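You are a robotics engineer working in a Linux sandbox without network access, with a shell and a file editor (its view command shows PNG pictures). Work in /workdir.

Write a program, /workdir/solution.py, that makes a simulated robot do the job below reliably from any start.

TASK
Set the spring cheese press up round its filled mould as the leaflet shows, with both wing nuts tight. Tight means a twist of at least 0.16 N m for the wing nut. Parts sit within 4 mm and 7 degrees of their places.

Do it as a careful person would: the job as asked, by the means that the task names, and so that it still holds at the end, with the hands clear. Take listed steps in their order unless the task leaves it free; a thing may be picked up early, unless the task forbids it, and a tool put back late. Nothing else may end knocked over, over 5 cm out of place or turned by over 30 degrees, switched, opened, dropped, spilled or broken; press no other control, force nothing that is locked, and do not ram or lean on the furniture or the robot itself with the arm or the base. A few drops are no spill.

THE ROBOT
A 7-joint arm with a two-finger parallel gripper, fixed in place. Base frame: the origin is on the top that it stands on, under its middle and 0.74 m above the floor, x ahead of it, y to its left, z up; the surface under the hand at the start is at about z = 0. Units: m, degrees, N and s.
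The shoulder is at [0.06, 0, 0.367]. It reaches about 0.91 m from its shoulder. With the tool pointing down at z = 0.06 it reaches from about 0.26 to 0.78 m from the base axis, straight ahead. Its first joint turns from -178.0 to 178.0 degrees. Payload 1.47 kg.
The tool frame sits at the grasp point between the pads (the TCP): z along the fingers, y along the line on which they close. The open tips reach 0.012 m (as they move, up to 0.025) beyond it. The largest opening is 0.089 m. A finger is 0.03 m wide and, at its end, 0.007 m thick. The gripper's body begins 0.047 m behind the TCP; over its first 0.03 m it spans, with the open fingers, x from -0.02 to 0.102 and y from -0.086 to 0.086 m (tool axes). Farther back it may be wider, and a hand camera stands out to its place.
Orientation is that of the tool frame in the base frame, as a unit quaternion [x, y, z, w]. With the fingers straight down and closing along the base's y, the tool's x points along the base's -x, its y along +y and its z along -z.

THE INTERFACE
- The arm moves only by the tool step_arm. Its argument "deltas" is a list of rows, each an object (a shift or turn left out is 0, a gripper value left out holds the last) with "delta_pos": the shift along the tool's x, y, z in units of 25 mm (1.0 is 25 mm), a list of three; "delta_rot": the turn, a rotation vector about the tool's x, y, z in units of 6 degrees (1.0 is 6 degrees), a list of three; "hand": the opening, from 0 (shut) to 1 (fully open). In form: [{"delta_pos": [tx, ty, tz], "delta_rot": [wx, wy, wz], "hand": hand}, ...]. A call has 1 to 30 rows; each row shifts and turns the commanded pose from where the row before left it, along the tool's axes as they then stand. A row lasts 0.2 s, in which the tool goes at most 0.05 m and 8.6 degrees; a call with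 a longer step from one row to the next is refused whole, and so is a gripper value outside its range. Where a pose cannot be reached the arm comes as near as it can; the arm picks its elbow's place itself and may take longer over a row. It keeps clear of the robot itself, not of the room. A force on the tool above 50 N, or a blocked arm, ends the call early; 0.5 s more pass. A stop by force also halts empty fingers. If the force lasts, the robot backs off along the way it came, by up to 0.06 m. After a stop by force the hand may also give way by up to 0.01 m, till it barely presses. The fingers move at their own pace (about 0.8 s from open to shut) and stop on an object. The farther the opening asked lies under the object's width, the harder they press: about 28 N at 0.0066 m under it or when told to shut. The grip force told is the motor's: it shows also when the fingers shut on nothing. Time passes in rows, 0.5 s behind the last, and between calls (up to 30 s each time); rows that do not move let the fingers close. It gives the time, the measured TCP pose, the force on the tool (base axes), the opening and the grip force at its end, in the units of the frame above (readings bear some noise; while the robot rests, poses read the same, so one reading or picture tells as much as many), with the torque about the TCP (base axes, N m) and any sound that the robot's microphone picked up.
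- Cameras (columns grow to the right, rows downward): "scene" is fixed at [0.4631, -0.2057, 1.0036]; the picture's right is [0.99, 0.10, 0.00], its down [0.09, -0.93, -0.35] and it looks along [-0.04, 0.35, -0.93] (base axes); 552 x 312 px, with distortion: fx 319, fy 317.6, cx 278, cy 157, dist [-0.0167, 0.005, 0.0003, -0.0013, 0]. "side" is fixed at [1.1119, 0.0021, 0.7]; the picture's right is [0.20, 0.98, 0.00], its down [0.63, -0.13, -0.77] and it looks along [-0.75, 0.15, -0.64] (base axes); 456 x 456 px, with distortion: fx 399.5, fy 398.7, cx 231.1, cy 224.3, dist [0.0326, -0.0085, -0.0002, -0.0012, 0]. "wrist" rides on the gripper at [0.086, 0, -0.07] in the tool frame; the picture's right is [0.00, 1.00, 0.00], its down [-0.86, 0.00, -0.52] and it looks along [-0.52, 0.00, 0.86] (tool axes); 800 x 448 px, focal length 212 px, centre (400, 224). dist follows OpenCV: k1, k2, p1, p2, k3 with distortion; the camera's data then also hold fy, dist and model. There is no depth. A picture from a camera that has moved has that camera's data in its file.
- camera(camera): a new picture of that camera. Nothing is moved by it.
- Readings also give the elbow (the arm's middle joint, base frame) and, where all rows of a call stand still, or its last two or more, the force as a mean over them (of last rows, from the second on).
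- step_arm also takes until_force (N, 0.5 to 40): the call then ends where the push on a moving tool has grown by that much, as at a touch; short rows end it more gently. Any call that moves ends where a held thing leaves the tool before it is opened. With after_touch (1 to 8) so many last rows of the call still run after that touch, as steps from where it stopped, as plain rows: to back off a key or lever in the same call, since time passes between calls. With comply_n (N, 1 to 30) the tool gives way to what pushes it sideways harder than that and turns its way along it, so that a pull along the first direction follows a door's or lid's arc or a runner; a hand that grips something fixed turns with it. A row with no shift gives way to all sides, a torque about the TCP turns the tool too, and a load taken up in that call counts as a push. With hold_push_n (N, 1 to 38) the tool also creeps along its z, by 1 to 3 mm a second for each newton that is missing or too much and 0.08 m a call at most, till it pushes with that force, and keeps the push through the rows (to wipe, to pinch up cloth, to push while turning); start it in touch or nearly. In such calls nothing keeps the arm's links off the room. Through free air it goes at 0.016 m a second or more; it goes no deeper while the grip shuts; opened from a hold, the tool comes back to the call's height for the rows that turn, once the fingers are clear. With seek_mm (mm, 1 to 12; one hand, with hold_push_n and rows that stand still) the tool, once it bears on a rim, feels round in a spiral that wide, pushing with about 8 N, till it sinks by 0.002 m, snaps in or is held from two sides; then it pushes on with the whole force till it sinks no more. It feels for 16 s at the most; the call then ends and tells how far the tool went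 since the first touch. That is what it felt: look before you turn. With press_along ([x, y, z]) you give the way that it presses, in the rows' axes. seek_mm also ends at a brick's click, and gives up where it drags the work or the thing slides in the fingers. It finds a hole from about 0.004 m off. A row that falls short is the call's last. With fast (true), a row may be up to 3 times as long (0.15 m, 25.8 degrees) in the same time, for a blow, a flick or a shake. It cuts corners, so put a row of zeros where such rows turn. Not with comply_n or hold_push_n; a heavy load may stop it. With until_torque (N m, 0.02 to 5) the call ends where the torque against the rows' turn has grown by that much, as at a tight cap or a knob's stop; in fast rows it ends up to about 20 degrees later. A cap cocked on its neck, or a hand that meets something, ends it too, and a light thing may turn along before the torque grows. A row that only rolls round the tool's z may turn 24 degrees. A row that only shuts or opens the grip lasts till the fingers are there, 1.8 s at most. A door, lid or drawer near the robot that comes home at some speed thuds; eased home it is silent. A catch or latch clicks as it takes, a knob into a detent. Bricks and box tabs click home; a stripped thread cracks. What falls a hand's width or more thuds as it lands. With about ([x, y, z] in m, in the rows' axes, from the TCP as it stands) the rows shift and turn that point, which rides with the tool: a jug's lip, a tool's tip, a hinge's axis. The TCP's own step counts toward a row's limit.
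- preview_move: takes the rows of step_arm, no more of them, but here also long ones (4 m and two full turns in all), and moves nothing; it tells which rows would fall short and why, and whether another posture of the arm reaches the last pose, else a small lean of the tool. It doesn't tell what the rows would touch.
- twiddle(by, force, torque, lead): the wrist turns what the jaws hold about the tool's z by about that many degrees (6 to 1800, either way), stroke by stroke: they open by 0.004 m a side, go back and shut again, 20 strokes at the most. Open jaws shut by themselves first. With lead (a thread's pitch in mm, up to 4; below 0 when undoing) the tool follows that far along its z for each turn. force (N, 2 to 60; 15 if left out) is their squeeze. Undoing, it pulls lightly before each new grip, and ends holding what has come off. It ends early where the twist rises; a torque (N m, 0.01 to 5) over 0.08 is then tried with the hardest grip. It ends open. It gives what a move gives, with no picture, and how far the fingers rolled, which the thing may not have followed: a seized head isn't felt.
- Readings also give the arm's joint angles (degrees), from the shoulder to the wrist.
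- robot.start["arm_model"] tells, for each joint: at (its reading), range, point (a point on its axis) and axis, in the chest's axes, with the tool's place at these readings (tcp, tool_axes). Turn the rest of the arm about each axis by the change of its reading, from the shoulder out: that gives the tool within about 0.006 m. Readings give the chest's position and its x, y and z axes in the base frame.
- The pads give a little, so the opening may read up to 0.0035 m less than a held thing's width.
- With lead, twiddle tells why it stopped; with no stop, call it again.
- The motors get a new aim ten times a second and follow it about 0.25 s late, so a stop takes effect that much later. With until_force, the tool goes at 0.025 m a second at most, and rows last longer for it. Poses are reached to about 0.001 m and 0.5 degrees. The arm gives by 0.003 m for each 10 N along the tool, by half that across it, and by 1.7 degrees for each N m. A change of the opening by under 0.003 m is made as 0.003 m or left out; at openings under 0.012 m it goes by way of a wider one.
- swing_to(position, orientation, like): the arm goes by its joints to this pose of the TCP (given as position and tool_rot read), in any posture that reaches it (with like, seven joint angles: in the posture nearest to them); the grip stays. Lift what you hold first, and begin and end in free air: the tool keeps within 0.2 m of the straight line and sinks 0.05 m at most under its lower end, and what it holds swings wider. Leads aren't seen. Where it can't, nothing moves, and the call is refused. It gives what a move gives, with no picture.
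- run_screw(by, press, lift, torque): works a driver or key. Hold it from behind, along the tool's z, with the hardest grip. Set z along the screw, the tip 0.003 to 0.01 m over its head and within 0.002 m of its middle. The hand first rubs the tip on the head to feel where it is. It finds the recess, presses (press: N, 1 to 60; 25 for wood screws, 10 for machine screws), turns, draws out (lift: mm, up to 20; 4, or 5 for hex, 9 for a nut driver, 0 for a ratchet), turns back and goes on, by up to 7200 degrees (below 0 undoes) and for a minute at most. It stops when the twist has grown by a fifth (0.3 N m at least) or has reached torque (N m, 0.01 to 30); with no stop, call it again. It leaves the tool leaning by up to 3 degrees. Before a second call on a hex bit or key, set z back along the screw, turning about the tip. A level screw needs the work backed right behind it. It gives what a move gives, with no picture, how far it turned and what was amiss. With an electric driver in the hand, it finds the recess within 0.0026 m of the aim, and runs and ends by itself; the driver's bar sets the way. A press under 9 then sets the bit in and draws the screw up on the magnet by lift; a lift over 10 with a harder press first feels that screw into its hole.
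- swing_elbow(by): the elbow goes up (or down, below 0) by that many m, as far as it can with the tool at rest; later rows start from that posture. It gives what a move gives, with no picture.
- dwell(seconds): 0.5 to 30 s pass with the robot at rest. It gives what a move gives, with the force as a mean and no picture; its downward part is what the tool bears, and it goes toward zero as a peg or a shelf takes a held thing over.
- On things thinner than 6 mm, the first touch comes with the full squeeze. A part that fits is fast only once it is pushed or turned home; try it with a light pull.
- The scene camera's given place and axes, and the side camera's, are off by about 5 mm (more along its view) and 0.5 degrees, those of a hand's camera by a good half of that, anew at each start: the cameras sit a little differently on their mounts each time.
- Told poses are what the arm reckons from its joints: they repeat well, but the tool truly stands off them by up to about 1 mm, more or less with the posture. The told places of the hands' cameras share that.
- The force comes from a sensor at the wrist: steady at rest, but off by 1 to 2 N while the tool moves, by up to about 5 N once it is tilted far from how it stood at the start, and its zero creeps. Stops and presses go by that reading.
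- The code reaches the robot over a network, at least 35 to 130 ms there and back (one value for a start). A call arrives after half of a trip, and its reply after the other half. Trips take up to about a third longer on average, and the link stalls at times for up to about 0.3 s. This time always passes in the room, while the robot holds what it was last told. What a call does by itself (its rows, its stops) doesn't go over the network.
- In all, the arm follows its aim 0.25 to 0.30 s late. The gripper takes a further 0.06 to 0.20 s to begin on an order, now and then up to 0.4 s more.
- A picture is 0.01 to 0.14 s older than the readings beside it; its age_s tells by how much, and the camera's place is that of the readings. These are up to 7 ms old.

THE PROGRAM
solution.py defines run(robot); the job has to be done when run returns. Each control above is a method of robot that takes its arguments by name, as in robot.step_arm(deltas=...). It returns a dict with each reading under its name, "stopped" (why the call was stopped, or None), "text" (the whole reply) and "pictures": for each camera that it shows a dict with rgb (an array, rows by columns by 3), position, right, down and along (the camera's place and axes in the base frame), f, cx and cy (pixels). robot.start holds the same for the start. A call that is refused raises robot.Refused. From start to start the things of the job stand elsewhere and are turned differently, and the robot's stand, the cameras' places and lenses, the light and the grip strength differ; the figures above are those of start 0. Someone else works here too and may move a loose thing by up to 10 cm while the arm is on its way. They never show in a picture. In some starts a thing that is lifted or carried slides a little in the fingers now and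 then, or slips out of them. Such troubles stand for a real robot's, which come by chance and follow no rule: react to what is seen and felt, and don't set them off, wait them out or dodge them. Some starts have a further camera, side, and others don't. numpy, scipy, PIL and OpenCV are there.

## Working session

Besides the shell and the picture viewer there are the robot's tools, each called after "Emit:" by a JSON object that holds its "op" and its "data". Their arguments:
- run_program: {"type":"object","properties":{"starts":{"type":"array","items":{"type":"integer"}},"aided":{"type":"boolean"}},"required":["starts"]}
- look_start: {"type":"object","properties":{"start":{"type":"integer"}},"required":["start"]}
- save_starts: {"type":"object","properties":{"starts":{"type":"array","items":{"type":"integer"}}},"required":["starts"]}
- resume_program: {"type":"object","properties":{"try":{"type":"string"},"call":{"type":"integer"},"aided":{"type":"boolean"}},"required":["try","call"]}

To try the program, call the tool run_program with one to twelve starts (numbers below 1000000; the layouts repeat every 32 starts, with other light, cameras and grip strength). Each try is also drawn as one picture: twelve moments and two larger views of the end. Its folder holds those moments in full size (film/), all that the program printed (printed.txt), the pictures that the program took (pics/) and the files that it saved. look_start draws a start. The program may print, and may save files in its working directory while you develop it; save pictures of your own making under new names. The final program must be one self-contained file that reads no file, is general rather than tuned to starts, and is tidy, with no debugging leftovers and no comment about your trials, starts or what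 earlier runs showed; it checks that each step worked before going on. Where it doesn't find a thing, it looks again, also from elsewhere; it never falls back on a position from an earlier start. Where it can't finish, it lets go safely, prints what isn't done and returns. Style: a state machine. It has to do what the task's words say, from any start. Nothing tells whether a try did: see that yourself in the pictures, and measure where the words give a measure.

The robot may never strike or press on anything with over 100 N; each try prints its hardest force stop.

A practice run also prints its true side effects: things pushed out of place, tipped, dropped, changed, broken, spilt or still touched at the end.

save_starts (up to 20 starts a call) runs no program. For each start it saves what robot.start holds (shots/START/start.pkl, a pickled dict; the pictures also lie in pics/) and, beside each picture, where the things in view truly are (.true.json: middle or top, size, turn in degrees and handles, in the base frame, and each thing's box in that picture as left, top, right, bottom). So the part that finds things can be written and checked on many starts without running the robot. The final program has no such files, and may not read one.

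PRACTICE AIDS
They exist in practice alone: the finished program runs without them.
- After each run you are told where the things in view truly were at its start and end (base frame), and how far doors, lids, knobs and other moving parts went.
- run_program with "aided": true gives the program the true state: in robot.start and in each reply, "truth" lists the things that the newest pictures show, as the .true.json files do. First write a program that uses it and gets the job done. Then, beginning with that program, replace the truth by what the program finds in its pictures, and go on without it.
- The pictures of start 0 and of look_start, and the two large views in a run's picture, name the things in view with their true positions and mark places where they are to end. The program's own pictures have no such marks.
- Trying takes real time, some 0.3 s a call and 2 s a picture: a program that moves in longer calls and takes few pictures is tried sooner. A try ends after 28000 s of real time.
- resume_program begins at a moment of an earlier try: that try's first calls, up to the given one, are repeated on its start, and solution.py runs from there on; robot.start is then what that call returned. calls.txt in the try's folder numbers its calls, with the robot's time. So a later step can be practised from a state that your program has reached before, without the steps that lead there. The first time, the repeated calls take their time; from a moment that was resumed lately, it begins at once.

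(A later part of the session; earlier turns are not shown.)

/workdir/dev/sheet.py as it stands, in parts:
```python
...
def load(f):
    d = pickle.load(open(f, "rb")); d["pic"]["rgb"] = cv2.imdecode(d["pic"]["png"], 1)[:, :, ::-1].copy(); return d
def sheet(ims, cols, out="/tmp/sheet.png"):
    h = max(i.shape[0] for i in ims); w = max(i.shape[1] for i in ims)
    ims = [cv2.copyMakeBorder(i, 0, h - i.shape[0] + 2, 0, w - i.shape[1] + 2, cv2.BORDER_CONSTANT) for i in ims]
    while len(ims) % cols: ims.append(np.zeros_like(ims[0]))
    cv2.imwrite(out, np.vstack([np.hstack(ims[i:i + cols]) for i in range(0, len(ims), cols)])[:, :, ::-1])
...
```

View /workdir/runs/049_start2036/film.png

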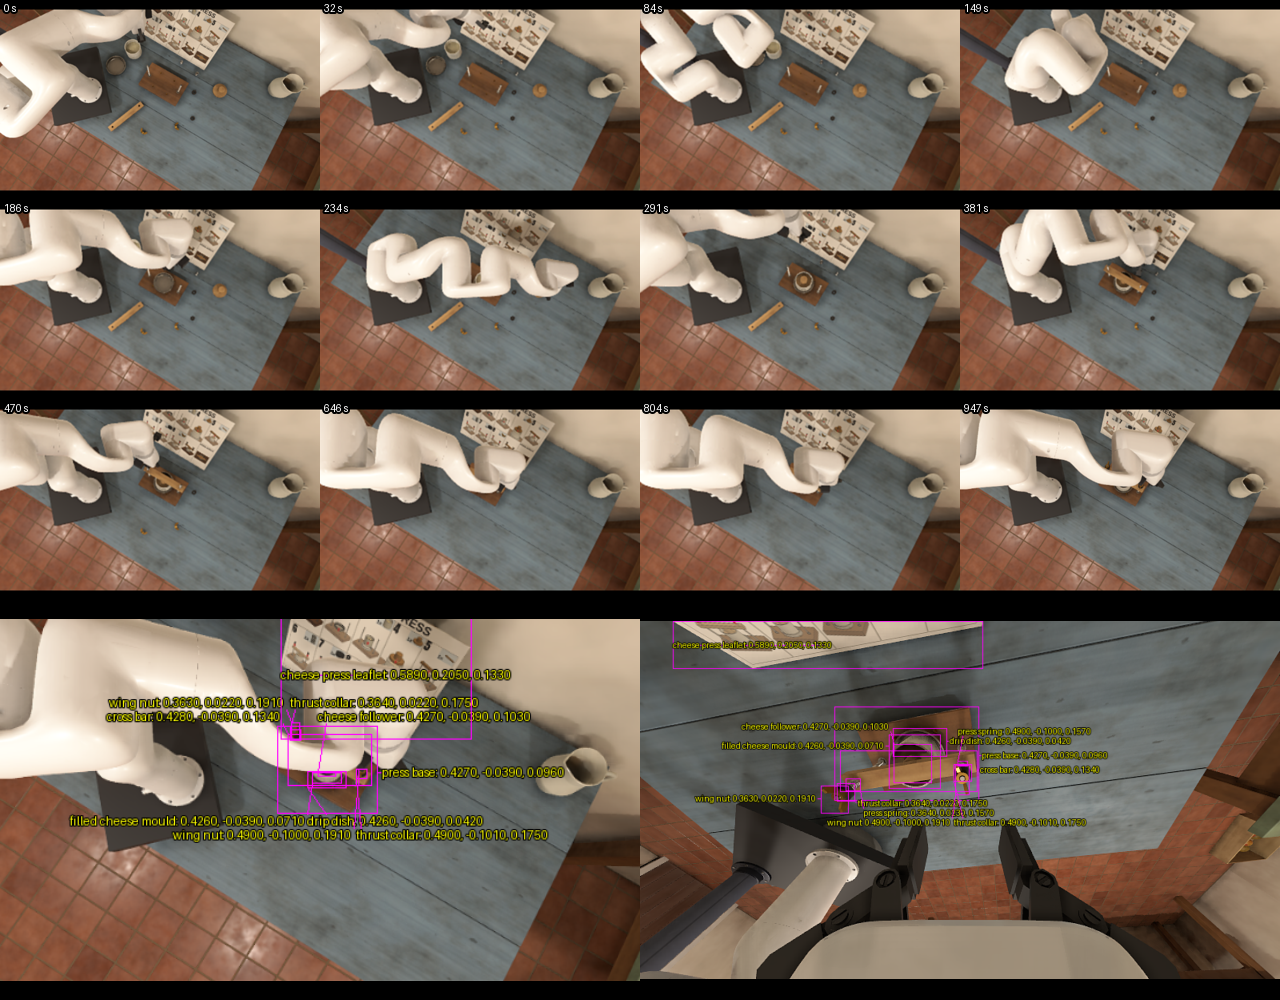

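View /tmp/sheet.png

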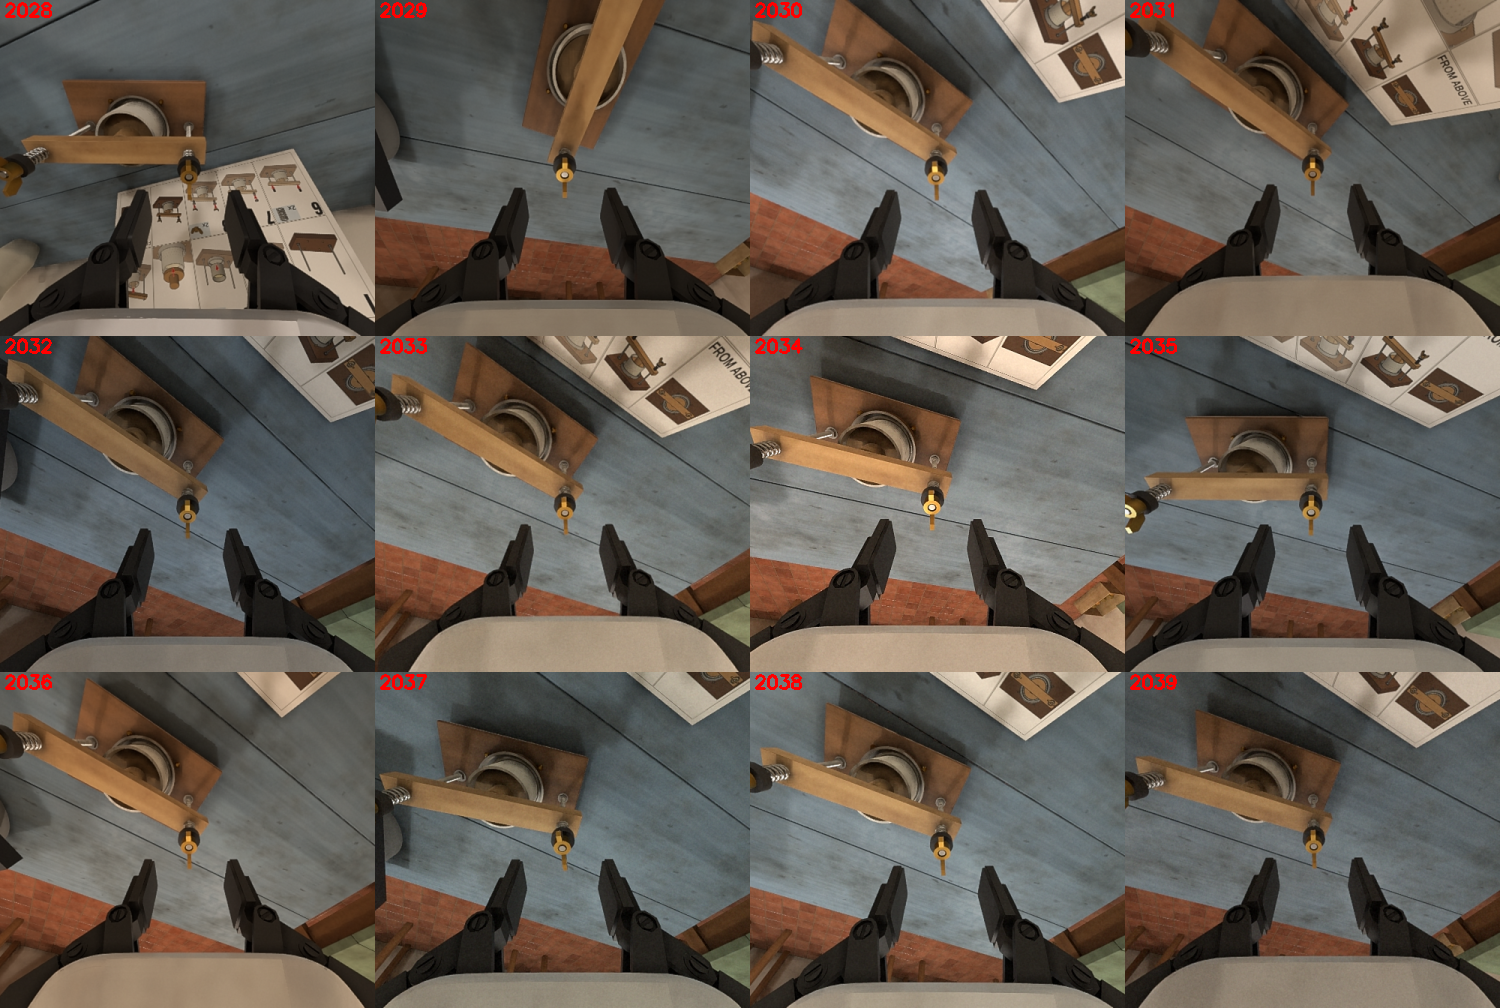

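```bash
cd /workdir; awk '$2>245 && $2<345' runs/049_start2036/calls.txt | tr '\n' ';' | cut -c1-1800; echo; echo; awk '$2>95 && $2<190' runs/049_start2029/calls.txt | tr '\n' ';' | cut -c1-2200; ls runs/049_start2029/pics | grep wrist.png | head -40 | tr '\n' ' '
```

```text
115 245.2 s step_arm;116 245.3 s camera;117 246.9 s step_arm;118 247.0 s camera;119 248.4 s step_arm;120 249.3 s step_arm;121 252.2 s step_arm;122 253.4 s step_arm;123 255.1 s step_arm;124 256.1 s step_arm;125 257.2 s step_arm;126 257.3 s camera;127 260.8 s step_arm;128 262.8 s swing_to;129 264.6 s swing_to;130 266.3 s swing_to;131 267.9 s swing_to;132 269.3 s swing_to;133 270.4 s swing_to;134 271.5 s swing_to;135 272.9 s dwell;136 275.5 s step_arm;137 276.8 s step_arm;138 276.9 s camera;139 278.7 s swing_to;140 280.5 s swing_to;141 282.1 s swing_to;142 282.2 s camera;143 283.8 s swing_to;144 283.9 s camera;145 286.2 s swing_to;146 286.3 s camera;147 287.8 s swing_to;148 287.9 s camera;149 291.4 s swing_to;150 291.5 s camera;151 323.0 s step_arm;152 324.8 s swing_to;153 327.2 s swing_to;154 329.6 s swing_to;155 331.2 s swing_to;156 332.9 s swing_to;157 334.5 s swing_to;158 335.4 s step_arm;159 335.5 s camera;160 339.0 s step_arm;161 339.1 s camera;162 341.1 s step_arm;163 342.3 s step_arm;164 343.4 s step_arm;


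42 95.8 s step_arm;43 97.8 s step_arm;44 97.9 s camera;45 100.6 s step_arm;46 102.4 s swing_to;47 102.4 s camera;48 105.4 s step_arm;49 105.5 s camera;50 107.9 s step_arm;51 108.9 s step_arm;52 110.1 s step_arm;53 111.2 s step_arm;54 112.9 s swing_to;55 112.9 s camera;56 120.7 s step_arm;57 120.8 s camera;58 122.3 s step_arm;59 123.1 s step_arm;60 125.9 s step_arm;61 126.9 s step_arm;62 129.1 s step_arm;63 129.1 s camera;64 131.7 s step_arm;65 133.2 s swing_to;66 134.5 s swing_to;67 134.6 s camera;68 138.0 s step_arm;69 138.1 s camera;70 140.1 s step_arm;71 141.3 s step_arm;72 142.5 s step_arm;73 143.6 s dwell;74 147.2 s step_arm;75 148.6 s step_arm;76 148.6 s camera;77 150.3 s swing_to;78 151.8 s swing_to;79 151.9 s camera;80 154.5 s swing_to;81 154.6 s camera;82 156.8 s swing_to;83 156.9 s camera;84 158.4 s swing_to;85 158.5 s camera;86 160.0 s swing_to;87 160.1 s camera;
000_wrist.png 003_wrist.png 005_wrist.png 008_wrist.png 011_wrist.png 014_wrist.png 017_wrist.png 019_wrist.png 021_wrist.png 024_wrist.png 026_wrist.png 031_wrist.png 034_wrist.png 042_wrist.png 045_wrist.png 053_wrist.png 057_wrist.png 059_wrist.png 066_wrist.png 069_wrist.png 076_wrist.png 080_wrist.png 083_wrist.png 091_wrist.png 094_wrist.png 096_wrist.png 099_wrist.png 101_wrist.png 103_wrist.png 108_wrist.png 110_wrist.png 119_wrist.png 122_wrist.png 130_wrist.png 138_wrist.png 141_wrist.png 152_wrist.png 154_wrist.png 163_wrist.png 167_wrist.png 
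```

```bash
cd /workdir; python3 - <<'EOF'
import cv2, glob, numpy as np
ims=[]
for n in (66,69,76,91,94,96):
    im=cv2.imread(f'runs/049_start2029/pics/{n:03d}_wrist.png')[:,150:650]
    cv2.putText(im,str(n),(4,16),0,0.6,(0,0,255),2); ims.append(im)
cv2.imwrite('/tmp/sheet.png',np.vstack([np.hstack(ims[i:i+3]) for i in range(0,6,3)]))
EOF
for n in 066 069 076; do python3 -c "
import json;d=json.load(open('runs/049_start2029/pics/${n}_wrist.json'));print({k:d[k] for k in d if k in ('position','along')})"; done
```

```text
{'position': [0.5018, 0.2534, 0.3316], 'along': [-0.3865, -0.535, -0.7513]}
{'position': [0.5033, 0.253, 0.1645], 'along': [-0.3909, -0.5308, -0.752]}
{'position': [0.503, 0.2537, 0.3314], 'along': [-0.39, -0.5321, -0.7515]}
```

View /tmp/sheet.png

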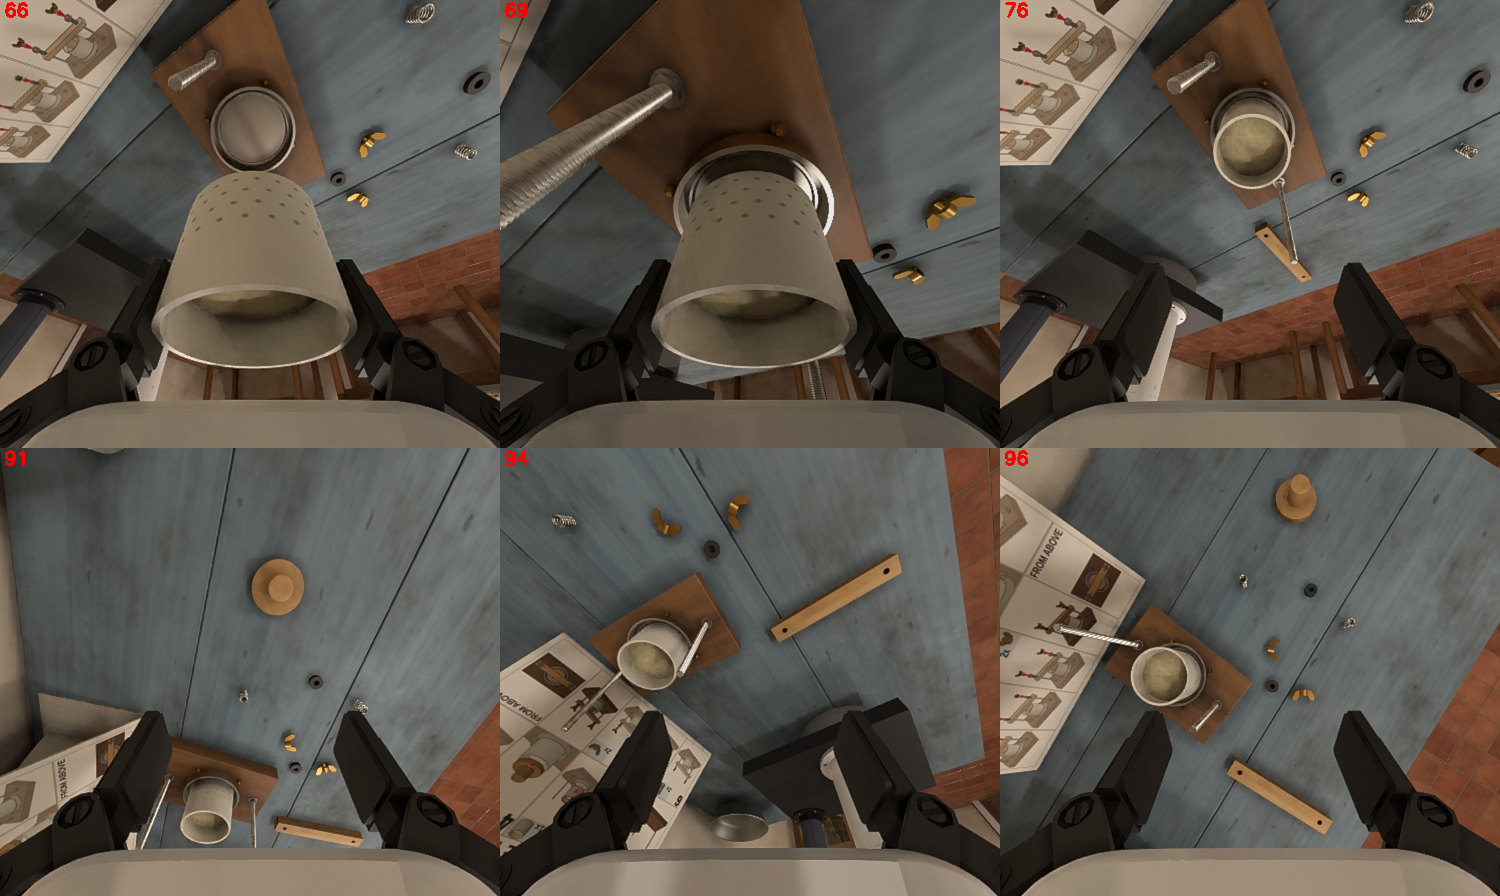

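```bash
cd /workdir; python3 - <<'EOF'
import cv2, glob, json, numpy as np
ims=[]
for n in (80,83,91,108,110):
    im=cv2.imread(f'runs/049_start2029/pics/{n:03d}_wrist.png')[:,220:580]
    d=json.load(open(f'runs/049_start2029/pics/{n:03d}_wrist.json')); print(n,d['position'],d['along'])
    cv2.putText(im,str(n),(4,16),0,0.6,(0,0,255),2); ims.append(im)
cv2.imwrite('/tmp/sheet.png',cv2.resize(np.hstack(ims),None,fx=0.8,fy=0.8))
EOF
```

```text
80 [0.8287, 0.1977, 0.2328] [-0.3526, -0.0956, -0.9309]
83 [0.8281, 0.1991, 0.1651] [-0.3493, -0.0956, -0.9322]
91 [0.8275, 0.199, 0.347] [-0.3484, -0.096, -0.9324]
108 [0.8674, 0.1687, 0.2556] [-0.0196, -0.004, -0.9998]
110 [0.8685, 0.1692, 0.1874] [-0.0195, -0.0043, -0.9998]
```

View /tmp/sheet.png

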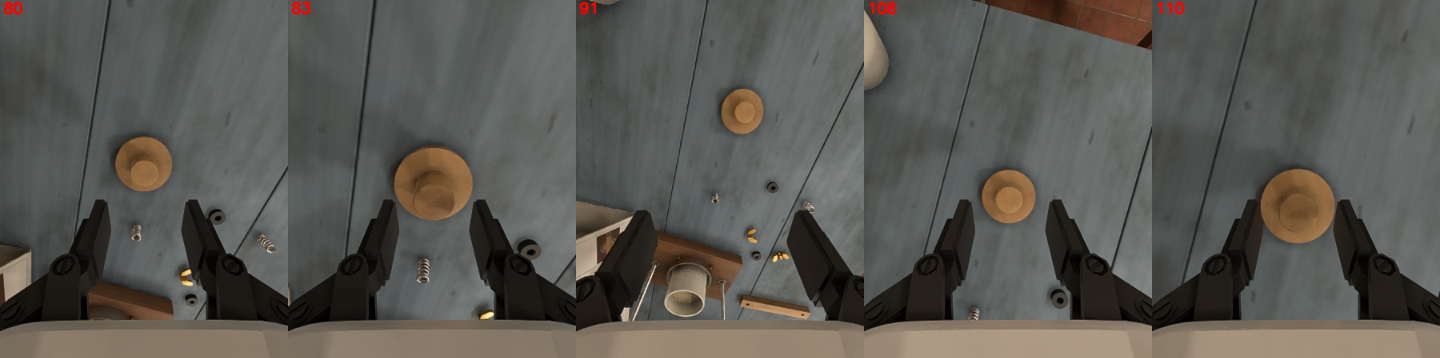

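Emit:
{"op": "run_program", "data": {"starts": [2040,2041,2042,2043,2044,2045,2046,2047,2048,2049]}}

```text
start 2040: the program ran to its end; ended at 797 s after 453 calls; force stops 0; side effects: none; picture: runs/050_start2040/film.png
truly, at the start (base frame, m): press base middle [0.429, 0.197, 0.096], turned -5.0 degrees; drip dish middle [0.192, 0.121, 0.01], turned 26.0 degrees; filled cheese mould middle [0.131, 0.303, 0.036], turned 90.0 degrees; cheese follower middle [0.637, 0.076, 0.022], turned -177.0 degrees; cross bar middle [0.42, -0.023, 0.009], turned 18.0 degrees; press spring middle [0.719, 0.086, 0.014], turned -93.0 degrees; thrust collar middle [0.701, 0.288, 0.005], turned 94.0 degrees; press spring middle [0.799, -0.002, 0.014], turned 99.0 degrees; thrust collar middle [0.451, 0.311, 0.005], turned 78.0 degrees; wing nut middle [0.773, 0.15, 0.008], turned -179.0 degrees; wing nut middle [0.728, -0.032, 0.008], turned 90.0 degrees; cheese press leaflet middle [0.55, 0.454, 0.133], turned 1.0 degrees
truly, at the end (base frame, m): press base middle [0.429, 0.196, 0.096], turned -4.0 degrees; drip dish middle [0.43, 0.197, 0.042], turned -24.0 degrees; filled cheese mould middle [0.429, 0.196, 0.071], turned 25.0 degrees; cheese follower middle [0.429, 0.197, 0.103], turned -136.0 degrees; cross bar middle [0.43, 0.197, 0.134], turned -5.0 degrees; press spring middle [0.341, 0.203, 0.157], turned -27.0 degrees; thrust collar middle [0.517, 0.189, 0.175], turned 153.0 degrees; press spring middle [0.517, 0.19, 0.157], turned -174.0 degrees; thrust collar middle [0.341, 0.202, 0.175], turned 119.0 degrees; wing nut middle [0.517, 0.19, 0.191], turned 96.0 degrees; wing nut middle [0.341, 0.203, 0.191], turned -84.0 degrees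; cheese press leaflet middle [0.55, 0.454, 0.133], turned 1.0 degrees
The press is set up, and both wing nuts are tight.

start 2041: the program ran to its end; ended at 1072 s after 554 calls; force stops 0; side effects: none; picture: runs/050_start2041/film.png
truly, at the start (base frame, m): press base middle [0.42, 0.273, 0.096], turned 1.0 degrees; drip dish middle [0.178, 0.187, 0.01], turned 4.0 degrees; filled cheese mould middle [0.133, 0.376, 0.036], turned 9.0 degrees; cheese follower middle [0.771, 0.29, 0.022], turned -145.0 degrees; cross bar middle [0.381, 0.133, 0.009], turned 3.0 degrees; press spring middle [0.496, 0.42, 0.014], turned -81.0 degrees; thrust collar middle [0.583, 0.361, 0.005], turned -55.0 degrees; press spring middle [0.707, 0.187, 0.014], turned -150.0 degrees; thrust collar middle [0.648, 0.417, 0.005], turned -48.0 degrees; wing nut middle [0.466, 0.052, 0.008], turned 17.0 degrees; wing nut middle [0.582, 0.31, 0.008], turned -159.0 degrees; cheese press leaflet middle [0.32, 0.562, 0.133], turned -4.0 degrees; tin whey basin middle [-0.14, 0.573, 0.031], turned -90.0 degrees
truly, at the end (base frame, m): press base middle [0.42, 0.273, 0.096], turned 2.0 degrees; drip dish middle [0.42, 0.273, 0.042], turned -128.0 degrees; filled cheese mould middle [0.419, 0.273, 0.071], turned -19.0 degrees; cheese follower middle [0.42, 0.273, 0.103], turned -69.0 degrees; cross bar middle [0.42, 0.273, 0.134], turned 1.0 degrees; press spring middle [0.332, 0.269, 0.157], turned 101.0 degrees; thrust collar middle [0.332, 0.269, 0.175], turned -66.0 degrees; press spring middle [0.507, 0.275, 0.157], turned -66.0 degrees; thrust collar middle [0.508, 0.274, 0.175], turned 14.0 degrees; wing nut middle [0.332, 0.27, 0.191], turned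 -80.0 degrees; wing nut middle [0.508, 0.275, 0.191], turned -79.0 degrees; cheese press leaflet middle [0.32, 0.562, 0.133], turned -4.0 degrees
carry: the cross bar has slipped
stand_up: the held thing left the tool; the commanded pose is now the measured one
stand_up: the wing nut has slipped
stand_up: the wing nut is not where it was
The press is set up, and both wing nuts are tight.

start 2042: the program ran to its end; ended at 827 s after 455 calls; force stops 0; side effects: none; picture: runs/050_start2042/film.png
truly, at the start (base frame, m): press base middle [0.402, -0.139, 0.096], turned -46.0 degrees; drip dish middle [0.187, -0.192, 0.01], turned -37.0 degrees; filled cheese mould middle [0.276, 0.075, 0.036], turned 143.0 degrees; cheese follower middle [0.623, -0.383, 0.022], turned -147.0 degrees; cross bar middle [0.271, -0.295, 0.009], turned -115.0 degrees; press spring middle [0.513, -0.075, 0.014], turned 121.0 degrees; thrust collar middle [0.497, -0.286, 0.005], turned -140.0 degrees; press spring middle [0.33, -0.364, 0.014], turned 104.0 degrees; thrust collar middle [0.701, -0.337, 0.005], turned -8.0 degrees; wing nut middle [0.566, -0.295, 0.008], turned 119.0 degrees; wing nut middle [0.65, -0.179, 0.008], turned 26.0 degrees; cheese press leaflet middle [0.595, 0.073, 0.133], turned -44.0 degrees
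truly, at the end (base frame, m): press base middle [0.402, -0.14, 0.096], turned -46.0 degrees; drip dish middle [0.403, -0.139, 0.042], turned 111.0 degrees; filled cheese mould middle [0.402, -0.139, 0.071], turned 112.0 degrees; cheese follower middle [0.403, -0.139, 0.103], turned -101.0 degrees; cross bar middle [0.402, -0.139, 0.134], turned -46.0 degrees; press spring middle [0.464, -0.203, 0.157], turned 157.0 degrees; thrust collar middle [0.34, -0.077, 0.175], turned -66.0 degrees; press spring middle [0.341, -0.077, 0.157], turned -111.0 degrees; thrust collar middle [0.463, -0.202, 0.175], turned 67.0 degrees; wing nut middle [0.34, -0.077, 0.191], turned -124.0 degrees; wing nut middle [0.463, -0.203, 0.191], turned -125.0 degrees; cheese press leaflet middle [0.595, 0.073, 0.133], turned -44.0 degrees
carry: the held thing left the tool; the commanded pose is now the measured one
The press is set up, and both wing nuts are tight.

start 2043: the program ran to its end; ended at 1001 s after 517 calls; force stops 0; side effects: none; picture: runs/050_start2043/film.png
truly, at the start (base frame, m): press base middle [0.28, -0.4, 0.096], turned -90.0 degrees; drip dish middle [0.093, -0.241, 0.01], turned -124.0 degrees; filled cheese mould middle [0.345, -0.03, 0.036], turned -143.0 degrees; cheese follower middle [0.357, -0.583, 0.022], turned -64.0 degrees; cross bar middle [0.051, -0.471, 0.009], turned 24.0 degrees; press spring middle [0.434, -0.475, 0.014], turned 1.0 degrees; thrust collar middle [0.371, -0.744, 0.005], turned -40.0 degrees; press spring middle [0.095, -0.568, 0.014], turned 148.0 degrees; thrust collar middle [0.399, -0.428, 0.005], turned -108.0 degrees; wing nut middle [0.412, -0.345, 0.008], turned 69.0 degrees; wing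 nut middle [0.264, -0.608, 0.008], turned -148.0 degrees
truly, at the end (base frame, m): press base middle [0.28, -0.4, 0.096], turned -90.0 degrees; drip dish middle [0.28, -0.401, 0.042], turned -136.0 degrees; filled cheese mould middle [0.281, -0.401, 0.071], turned 95.0 degrees; cheese follower middle [0.281, -0.401, 0.103], turned -139.0 degrees; cross bar middle [0.28, -0.4, 0.134], turned 91.0 degrees; press spring middle [0.282, -0.488, 0.157], turned 68.0 degrees; thrust collar middle [0.281, -0.489, 0.175], turned 6.0 degrees; press spring middle [0.279, -0.312, 0.157], turned -67.0 degrees; thrust collar middle [0.279, -0.313, 0.175], turned -56.0 degrees; wing nut middle [0.281, -0.488, 0.191], turned 8.0 degrees; wing nut middle [0.279, -0.312, 0.191], turned -170.0 degrees; cheese press leaflet middle [0.561, -0.399, 0.133], turned -89.0 degrees
pick: the cross bar is not where it was
carry: the spring has slipped
stand_up: the wing nut has slipped
The press is set up, and both wing nuts are tight.

start 2044: the program ran to its end; ended at 766 s after 428 calls; force stops 0; side effects: none; picture: runs/050_start2044/film.png
truly, at the start (base frame, m): press base middle [0.471, 0.254, 0.096], turned -16.0 degrees; drip dish middle [0.229, 0.187, 0.01], turned -4.0 degrees; filled cheese mould middle [0.214, 0.36, 0.036], turned 131.0 degrees; cheese follower middle [0.807, 0.338, 0.022], turned 140.0 degrees; cross bar middle [0.478, 0.048, 0.009], turned -26.0 degrees; press spring middle [0.486, 0.406, 0.014], turned 96.0 degrees; thrust collar middle [0.741, 0.115, 0.005], turned 12.0 degrees; press spring middle [0.673, 0.184, 0.014], turned 52.0 degrees; thrust collar middle [0.687, 0.435, 0.005], turned 43.0 degrees; wing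 nut middle [0.671, 0.052, 0.008], turned -142.0 degrees; wing nut middle [0.581, 0.401, 0.008], turned 119.0 degrees; cheese press leaflet middle [0.421, 0.551, 0.133], turned -2.0 degrees
truly, at the end (base frame, m): press base middle [0.471, 0.253, 0.096], turned -16.0 degrees; drip dish middle [0.471, 0.253, 0.042], turned -79.0 degrees; filled cheese mould middle [0.47, 0.255, 0.071], turned 100.0 degrees; cheese follower middle [0.471, 0.255, 0.103], turned -175.0 degrees; cross bar middle [0.471, 0.254, 0.134], turned -16.0 degrees; press spring middle [0.555, 0.231, 0.157], turned 171.0 degrees; thrust collar middle [0.386, 0.278, 0.175], turned 52.0 degrees; press spring middle [0.385, 0.277, 0.157], turned 97.0 degrees; thrust collar middle [0.555, 0.23, 0.175], turned 52.0 degrees; wing nut middle [0.555, 0.23, 0.191], turned -99.0 degrees; wing nut middle [0.386, 0.277, 0.191], turned -99.0 degrees; cheese press leaflet middle [0.421, 0.551, 0.133], turned -2.0 degrees
The press is set up, and both wing nuts are tight.

start 2045: the program ran to its end; ended at 846 s after 493 calls; force stops 0; side effects: none; picture: runs/050_start2045/film.png
truly, at the start (base frame, m): press base middle [0.559, 0.125, 0.096], turned 142.0 degrees; drip dish middle [0.612, 0.407, 0.01], turned -165.0 degrees; filled cheese mould middle [0.764, 0.224, 0.036], turned -178.0 degrees; cheese follower middle [0.204, 0.011, 0.022], turned 127.0 degrees; cross bar middle [0.347, 0.296, 0.009], turned -135.0 degrees; press spring middle [0.359, 0.146, 0.014], turned 15.0 degrees; thrust collar middle [0.586, 0.287, 0.005], turned 141.0 degrees; press spring middle [0.438, -0.026, 0.014], turned 171.0 degrees; thrust collar middle [0.412, 0.024, 0.005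], turned -113.0 degrees; wing nut middle [0.49, -0.089, 0.008], turned 1.0 degrees; wing nut middle [0.561, -0.174, 0.008], turned -180.0 degrees
truly, at the end (base frame, m): press base middle [0.559, 0.125, 0.096], turned 143.0 degrees; drip dish middle [0.559, 0.125, 0.042], turned 172.0 degrees; filled cheese mould middle [0.559, 0.125, 0.071], turned 175.0 degrees; cheese follower middle [0.559, 0.125, 0.103], turned 180.0 degrees; cross bar middle [0.56, 0.125, 0.134], turned 143.0 degrees; press spring middle [0.628, 0.071, 0.157], turned 30.0 degrees; thrust collar middle [0.489, 0.179, 0.176], turned -166.0 degrees; press spring middle [0.489, 0.179, 0.157], turned -150.0 degrees; thrust collar middle [0.629, 0.071, 0.175], turned -76.0 degrees; wing nut middle [0.489, 0.178, 0.191], turned 59.0 degrees; wing nut middle [0.629, 0.071, 0.191], turned 61.0 degrees; cheese press leaflet middle [0.768, -0.022, 0.133], turned -134.0 degrees
The press is set up, and both wing nuts are tight.

start 2046: the program ran to its end; ended at 758 s after 430 calls; force stops 0; side effects: none; picture: runs/050_start2046/film.png
truly, at the start (base frame, m): press base middle [0.438, 0.132, 0.096], turned -1.0 degrees; drip dish middle [0.182, 0.139, 0.01], turned 13.0 degrees; filled cheese mould middle [0.119, 0.277, 0.036], turned -176.0 degrees; cheese follower middle [0.705, 0.233, 0.022], turned -60.0 degrees; cross bar middle [0.512, -0.069, 0.009], turned 4.0 degrees; press spring middle [0.447, 0.231, 0.014], turned 83.0 degrees; thrust collar middle [0.643, 0.004, 0.005], turned 16.0 degrees; press spring middle [0.639, 0.143, 0.014], turned 136.0 degrees; thrust collar middle [0.554, -0.181, 0.005], turned 29.0 degrees; wing nut middle [0.628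, 0.083, 0.008], turned 122.0 degrees; wing nut middle [0.694, 0.15, 0.008], turned -9.0 degrees
truly, at the end (base frame, m): press base middle [0.438, 0.132, 0.096], turned -2.0 degrees; drip dish middle [0.439, 0.132, 0.042], turned 65.0 degrees; filled cheese mould middle [0.438, 0.132, 0.071], turned 77.0 degrees; cheese follower middle [0.438, 0.132, 0.103], turned -47.0 degrees; cross bar middle [0.438, 0.132, 0.134], turned -1.0 degrees; press spring middle [0.526, 0.129, 0.157], turned 79.0 degrees; thrust collar middle [0.35, 0.134, 0.175], turned 110.0 degrees; press spring middle [0.35, 0.133, 0.157], turned -158.0 degrees; thrust collar middle [0.526, 0.129, 0.176], turned 113.0 degrees; wing nut middle [0.526, 0.129, 0.191], turned -84.0 degrees; wing nut middle [0.35, 0.134, 0.191], turned -80.0 degrees; cheese press leaflet middle [0.412, 0.388, 0.133], turned -4.0 degrees
The press is set up, and both wing nuts are tight.

start 2047: the program ran to its end; ended at 833 s after 470 calls; force stops 0; side effects: none; picture: runs/050_start2047/film.png
truly, at the start (base frame, m): press base middle [0.497, 0.156, 0.096], turned -131.0 degrees; drip dish middle [0.619, 0.389, 0.01], turned -164.0 degrees; filled cheese mould middle [0.722, 0.299, 0.036], turned -135.0 degrees; cheese follower middle [0.192, 0.065, 0.022], turned -58.0 degrees; cross bar middle [0.427, 0.271, 0.009], turned -133.0 degrees; press spring middle [0.407, 0.36, 0.014], turned 179.0 degrees; thrust collar middle [0.566, 0.037, 0.005], turned 11.0 degrees; press spring middle [0.326, 0.104, 0.014], turned 33.0 degrees; thrust collar middle [0.375, 0.046, 0.005], turned 86.0 degrees; wing nut middle [0.322, -0.053, 0.008], turned -22.0 degrees; wing nut middle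 [0.403, -0.095, 0.008], turned 18.0 degrees
truly, at the end (base frame, m): press base middle [0.497, 0.155, 0.096], turned -131.0 degrees; drip dish middle [0.497, 0.156, 0.042], turned 156.0 degrees; filled cheese mould middle [0.498, 0.155, 0.071], turned 151.0 degrees; cheese follower middle [0.499, 0.155, 0.103], turned -129.0 degrees; cross bar middle [0.498, 0.154, 0.134], turned -131.0 degrees; press spring middle [0.439, 0.089, 0.157], turned 137.0 degrees; thrust collar middle [0.556, 0.221, 0.175], turned -45.0 degrees; press spring middle [0.556, 0.22, 0.157], turned -37.0 degrees; thrust collar middle [0.439, 0.089, 0.175], turned 134.0 degrees; wing nut middle [0.555, 0.221, 0.191], turned 146.0 degrees; wing nut middle [0.439, 0.089, 0.191], turned 148.0 degrees; cheese press leaflet middle [0.679, -0.059, 0.133], turned -134.0 degrees
pick: the mould is not where it was
The press is set up, and both wing nuts are tight.

start 2048: the program ran to its end; ended at 754 s after 422 calls; force stops 0; side effects: none; picture: runs/050_start2048/film.png
truly, at the start (base frame, m): press base middle [0.367, 0.312, 0.096], turned -88.0 degrees; drip dish middle [0.193, 0.119, 0.01], turned 16.0 degrees; filled cheese mould middle [0.136, 0.369, 0.036], turned -176.0 degrees; cheese follower middle [0.628, 0.33, 0.022], turned 28.0 degrees; cross bar middle [0.399, 0.145, 0.009], turned 5.0 degrees; press spring middle [0.579, 0.409, 0.014], turned 105.0 degrees; thrust collar middle [0.469, 0.046, 0.005], turned -141.0 degrees; press spring middle [0.493, 0.198, 0.014], turned -140.0 degrees; thrust collar middle [0.698, 0.189, 0.005], turned -28.0 degrees; wing nut middle [0.567, 0.063, 0.008], turned -16.0 degrees; wing nut middle [0.499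, 0.351, 0.008], turned 73.0 degrees; cheese press leaflet middle [0.431, 0.562, 0.133], turned 0.0 degrees
truly, at the end (base frame, m): press base middle [0.366, 0.312, 0.096], turned -88.0 degrees; drip dish middle [0.366, 0.312, 0.042], turned 60.0 degrees; filled cheese mould middle [0.367, 0.312, 0.071], turned 155.0 degrees; cheese follower middle [0.368, 0.312, 0.103], turned 30.0 degrees; cross bar middle [0.367, 0.312, 0.134], turned 92.0 degrees; press spring middle [0.371, 0.224, 0.157], turned 70.0 degrees; thrust collar middle [0.363, 0.399, 0.176], turned -139.0 degrees; press spring middle [0.362, 0.4, 0.157], turned -157.0 degrees; thrust collar middle [0.371, 0.224, 0.175], turned -41.0 degrees; wing nut middle [0.363, 0.4, 0.191], turned 18.0 degrees; wing nut middle [0.37, 0.224, 0.191], turned -172.0 degrees; cheese press leaflet middle [0.431, 0.562, 0.133], turned 0.0 degrees
The press is set up, and both wing nuts are tight.

start 2049: the program ran to its end; ended at 876 s after 460 calls; force stops 0; side effects: none; picture: runs/050_start2049/film.png
truly, at the start (base frame, m): press base middle [0.276, -0.425, 0.096], turned -93.0 degrees; drip dish middle [0.211, -0.195, 0.01], turned -89.0 degrees; filled cheese mould middle [0.336, -0.178, 0.036], turned -76.0 degrees; cheese follower middle [0.412, -0.71, 0.022], turned -59.0 degrees; cross bar middle [0.072, -0.405, 0.009], turned 136.0 degrees; press spring middle [0.054, -0.556, 0.014], turned 9.0 degrees; thrust collar middle [0.155, -0.707, 0.005], turned -23.0 degrees; press spring middle [0.394, -0.577, 0.014], turned -168.0 degrees; thrust collar middle [0.409, -0.519, 0.005], turned 71.0 degrees; wing nut middle [0.398, -0.288, 0.008], turned -47.0 degrees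; wing nut middle [0.223, -0.585, 0.008], turned -13.0 degrees
truly, at the end (base frame, m): press base middle [0.276, -0.425, 0.096], turned -93.0 degrees; drip dish middle [0.277, -0.426, 0.042], turned -138.0 degrees; filled cheese mould middle [0.276, -0.426, 0.071], turned -169.0 degrees; cheese follower middle [0.276, -0.426, 0.103], turned 13.0 degrees; cross bar middle [0.277, -0.425, 0.134], turned 87.0 degrees; press spring middle [0.281, -0.338, 0.157], turned 156.0 degrees; thrust collar middle [0.281, -0.338, 0.175], turned 49.0 degrees; press spring middle [0.271, -0.513, 0.157], turned -116.0 degrees; thrust collar middle [0.271, -0.514, 0.176], turned 127.0 degrees; wing nut middle [0.281, -0.338, 0.191], turned 9.0 degrees; wing nut middle [0.271, -0.513, 0.191], turned 11.0 degrees; cheese press leaflet middle [0.564, -0.385, 0.133], turned -92.0 degrees
pick: the wing nut is not where it was
stand_up: the wing nut is not where it was
The press is set up, and both wing nuts are tight.
```

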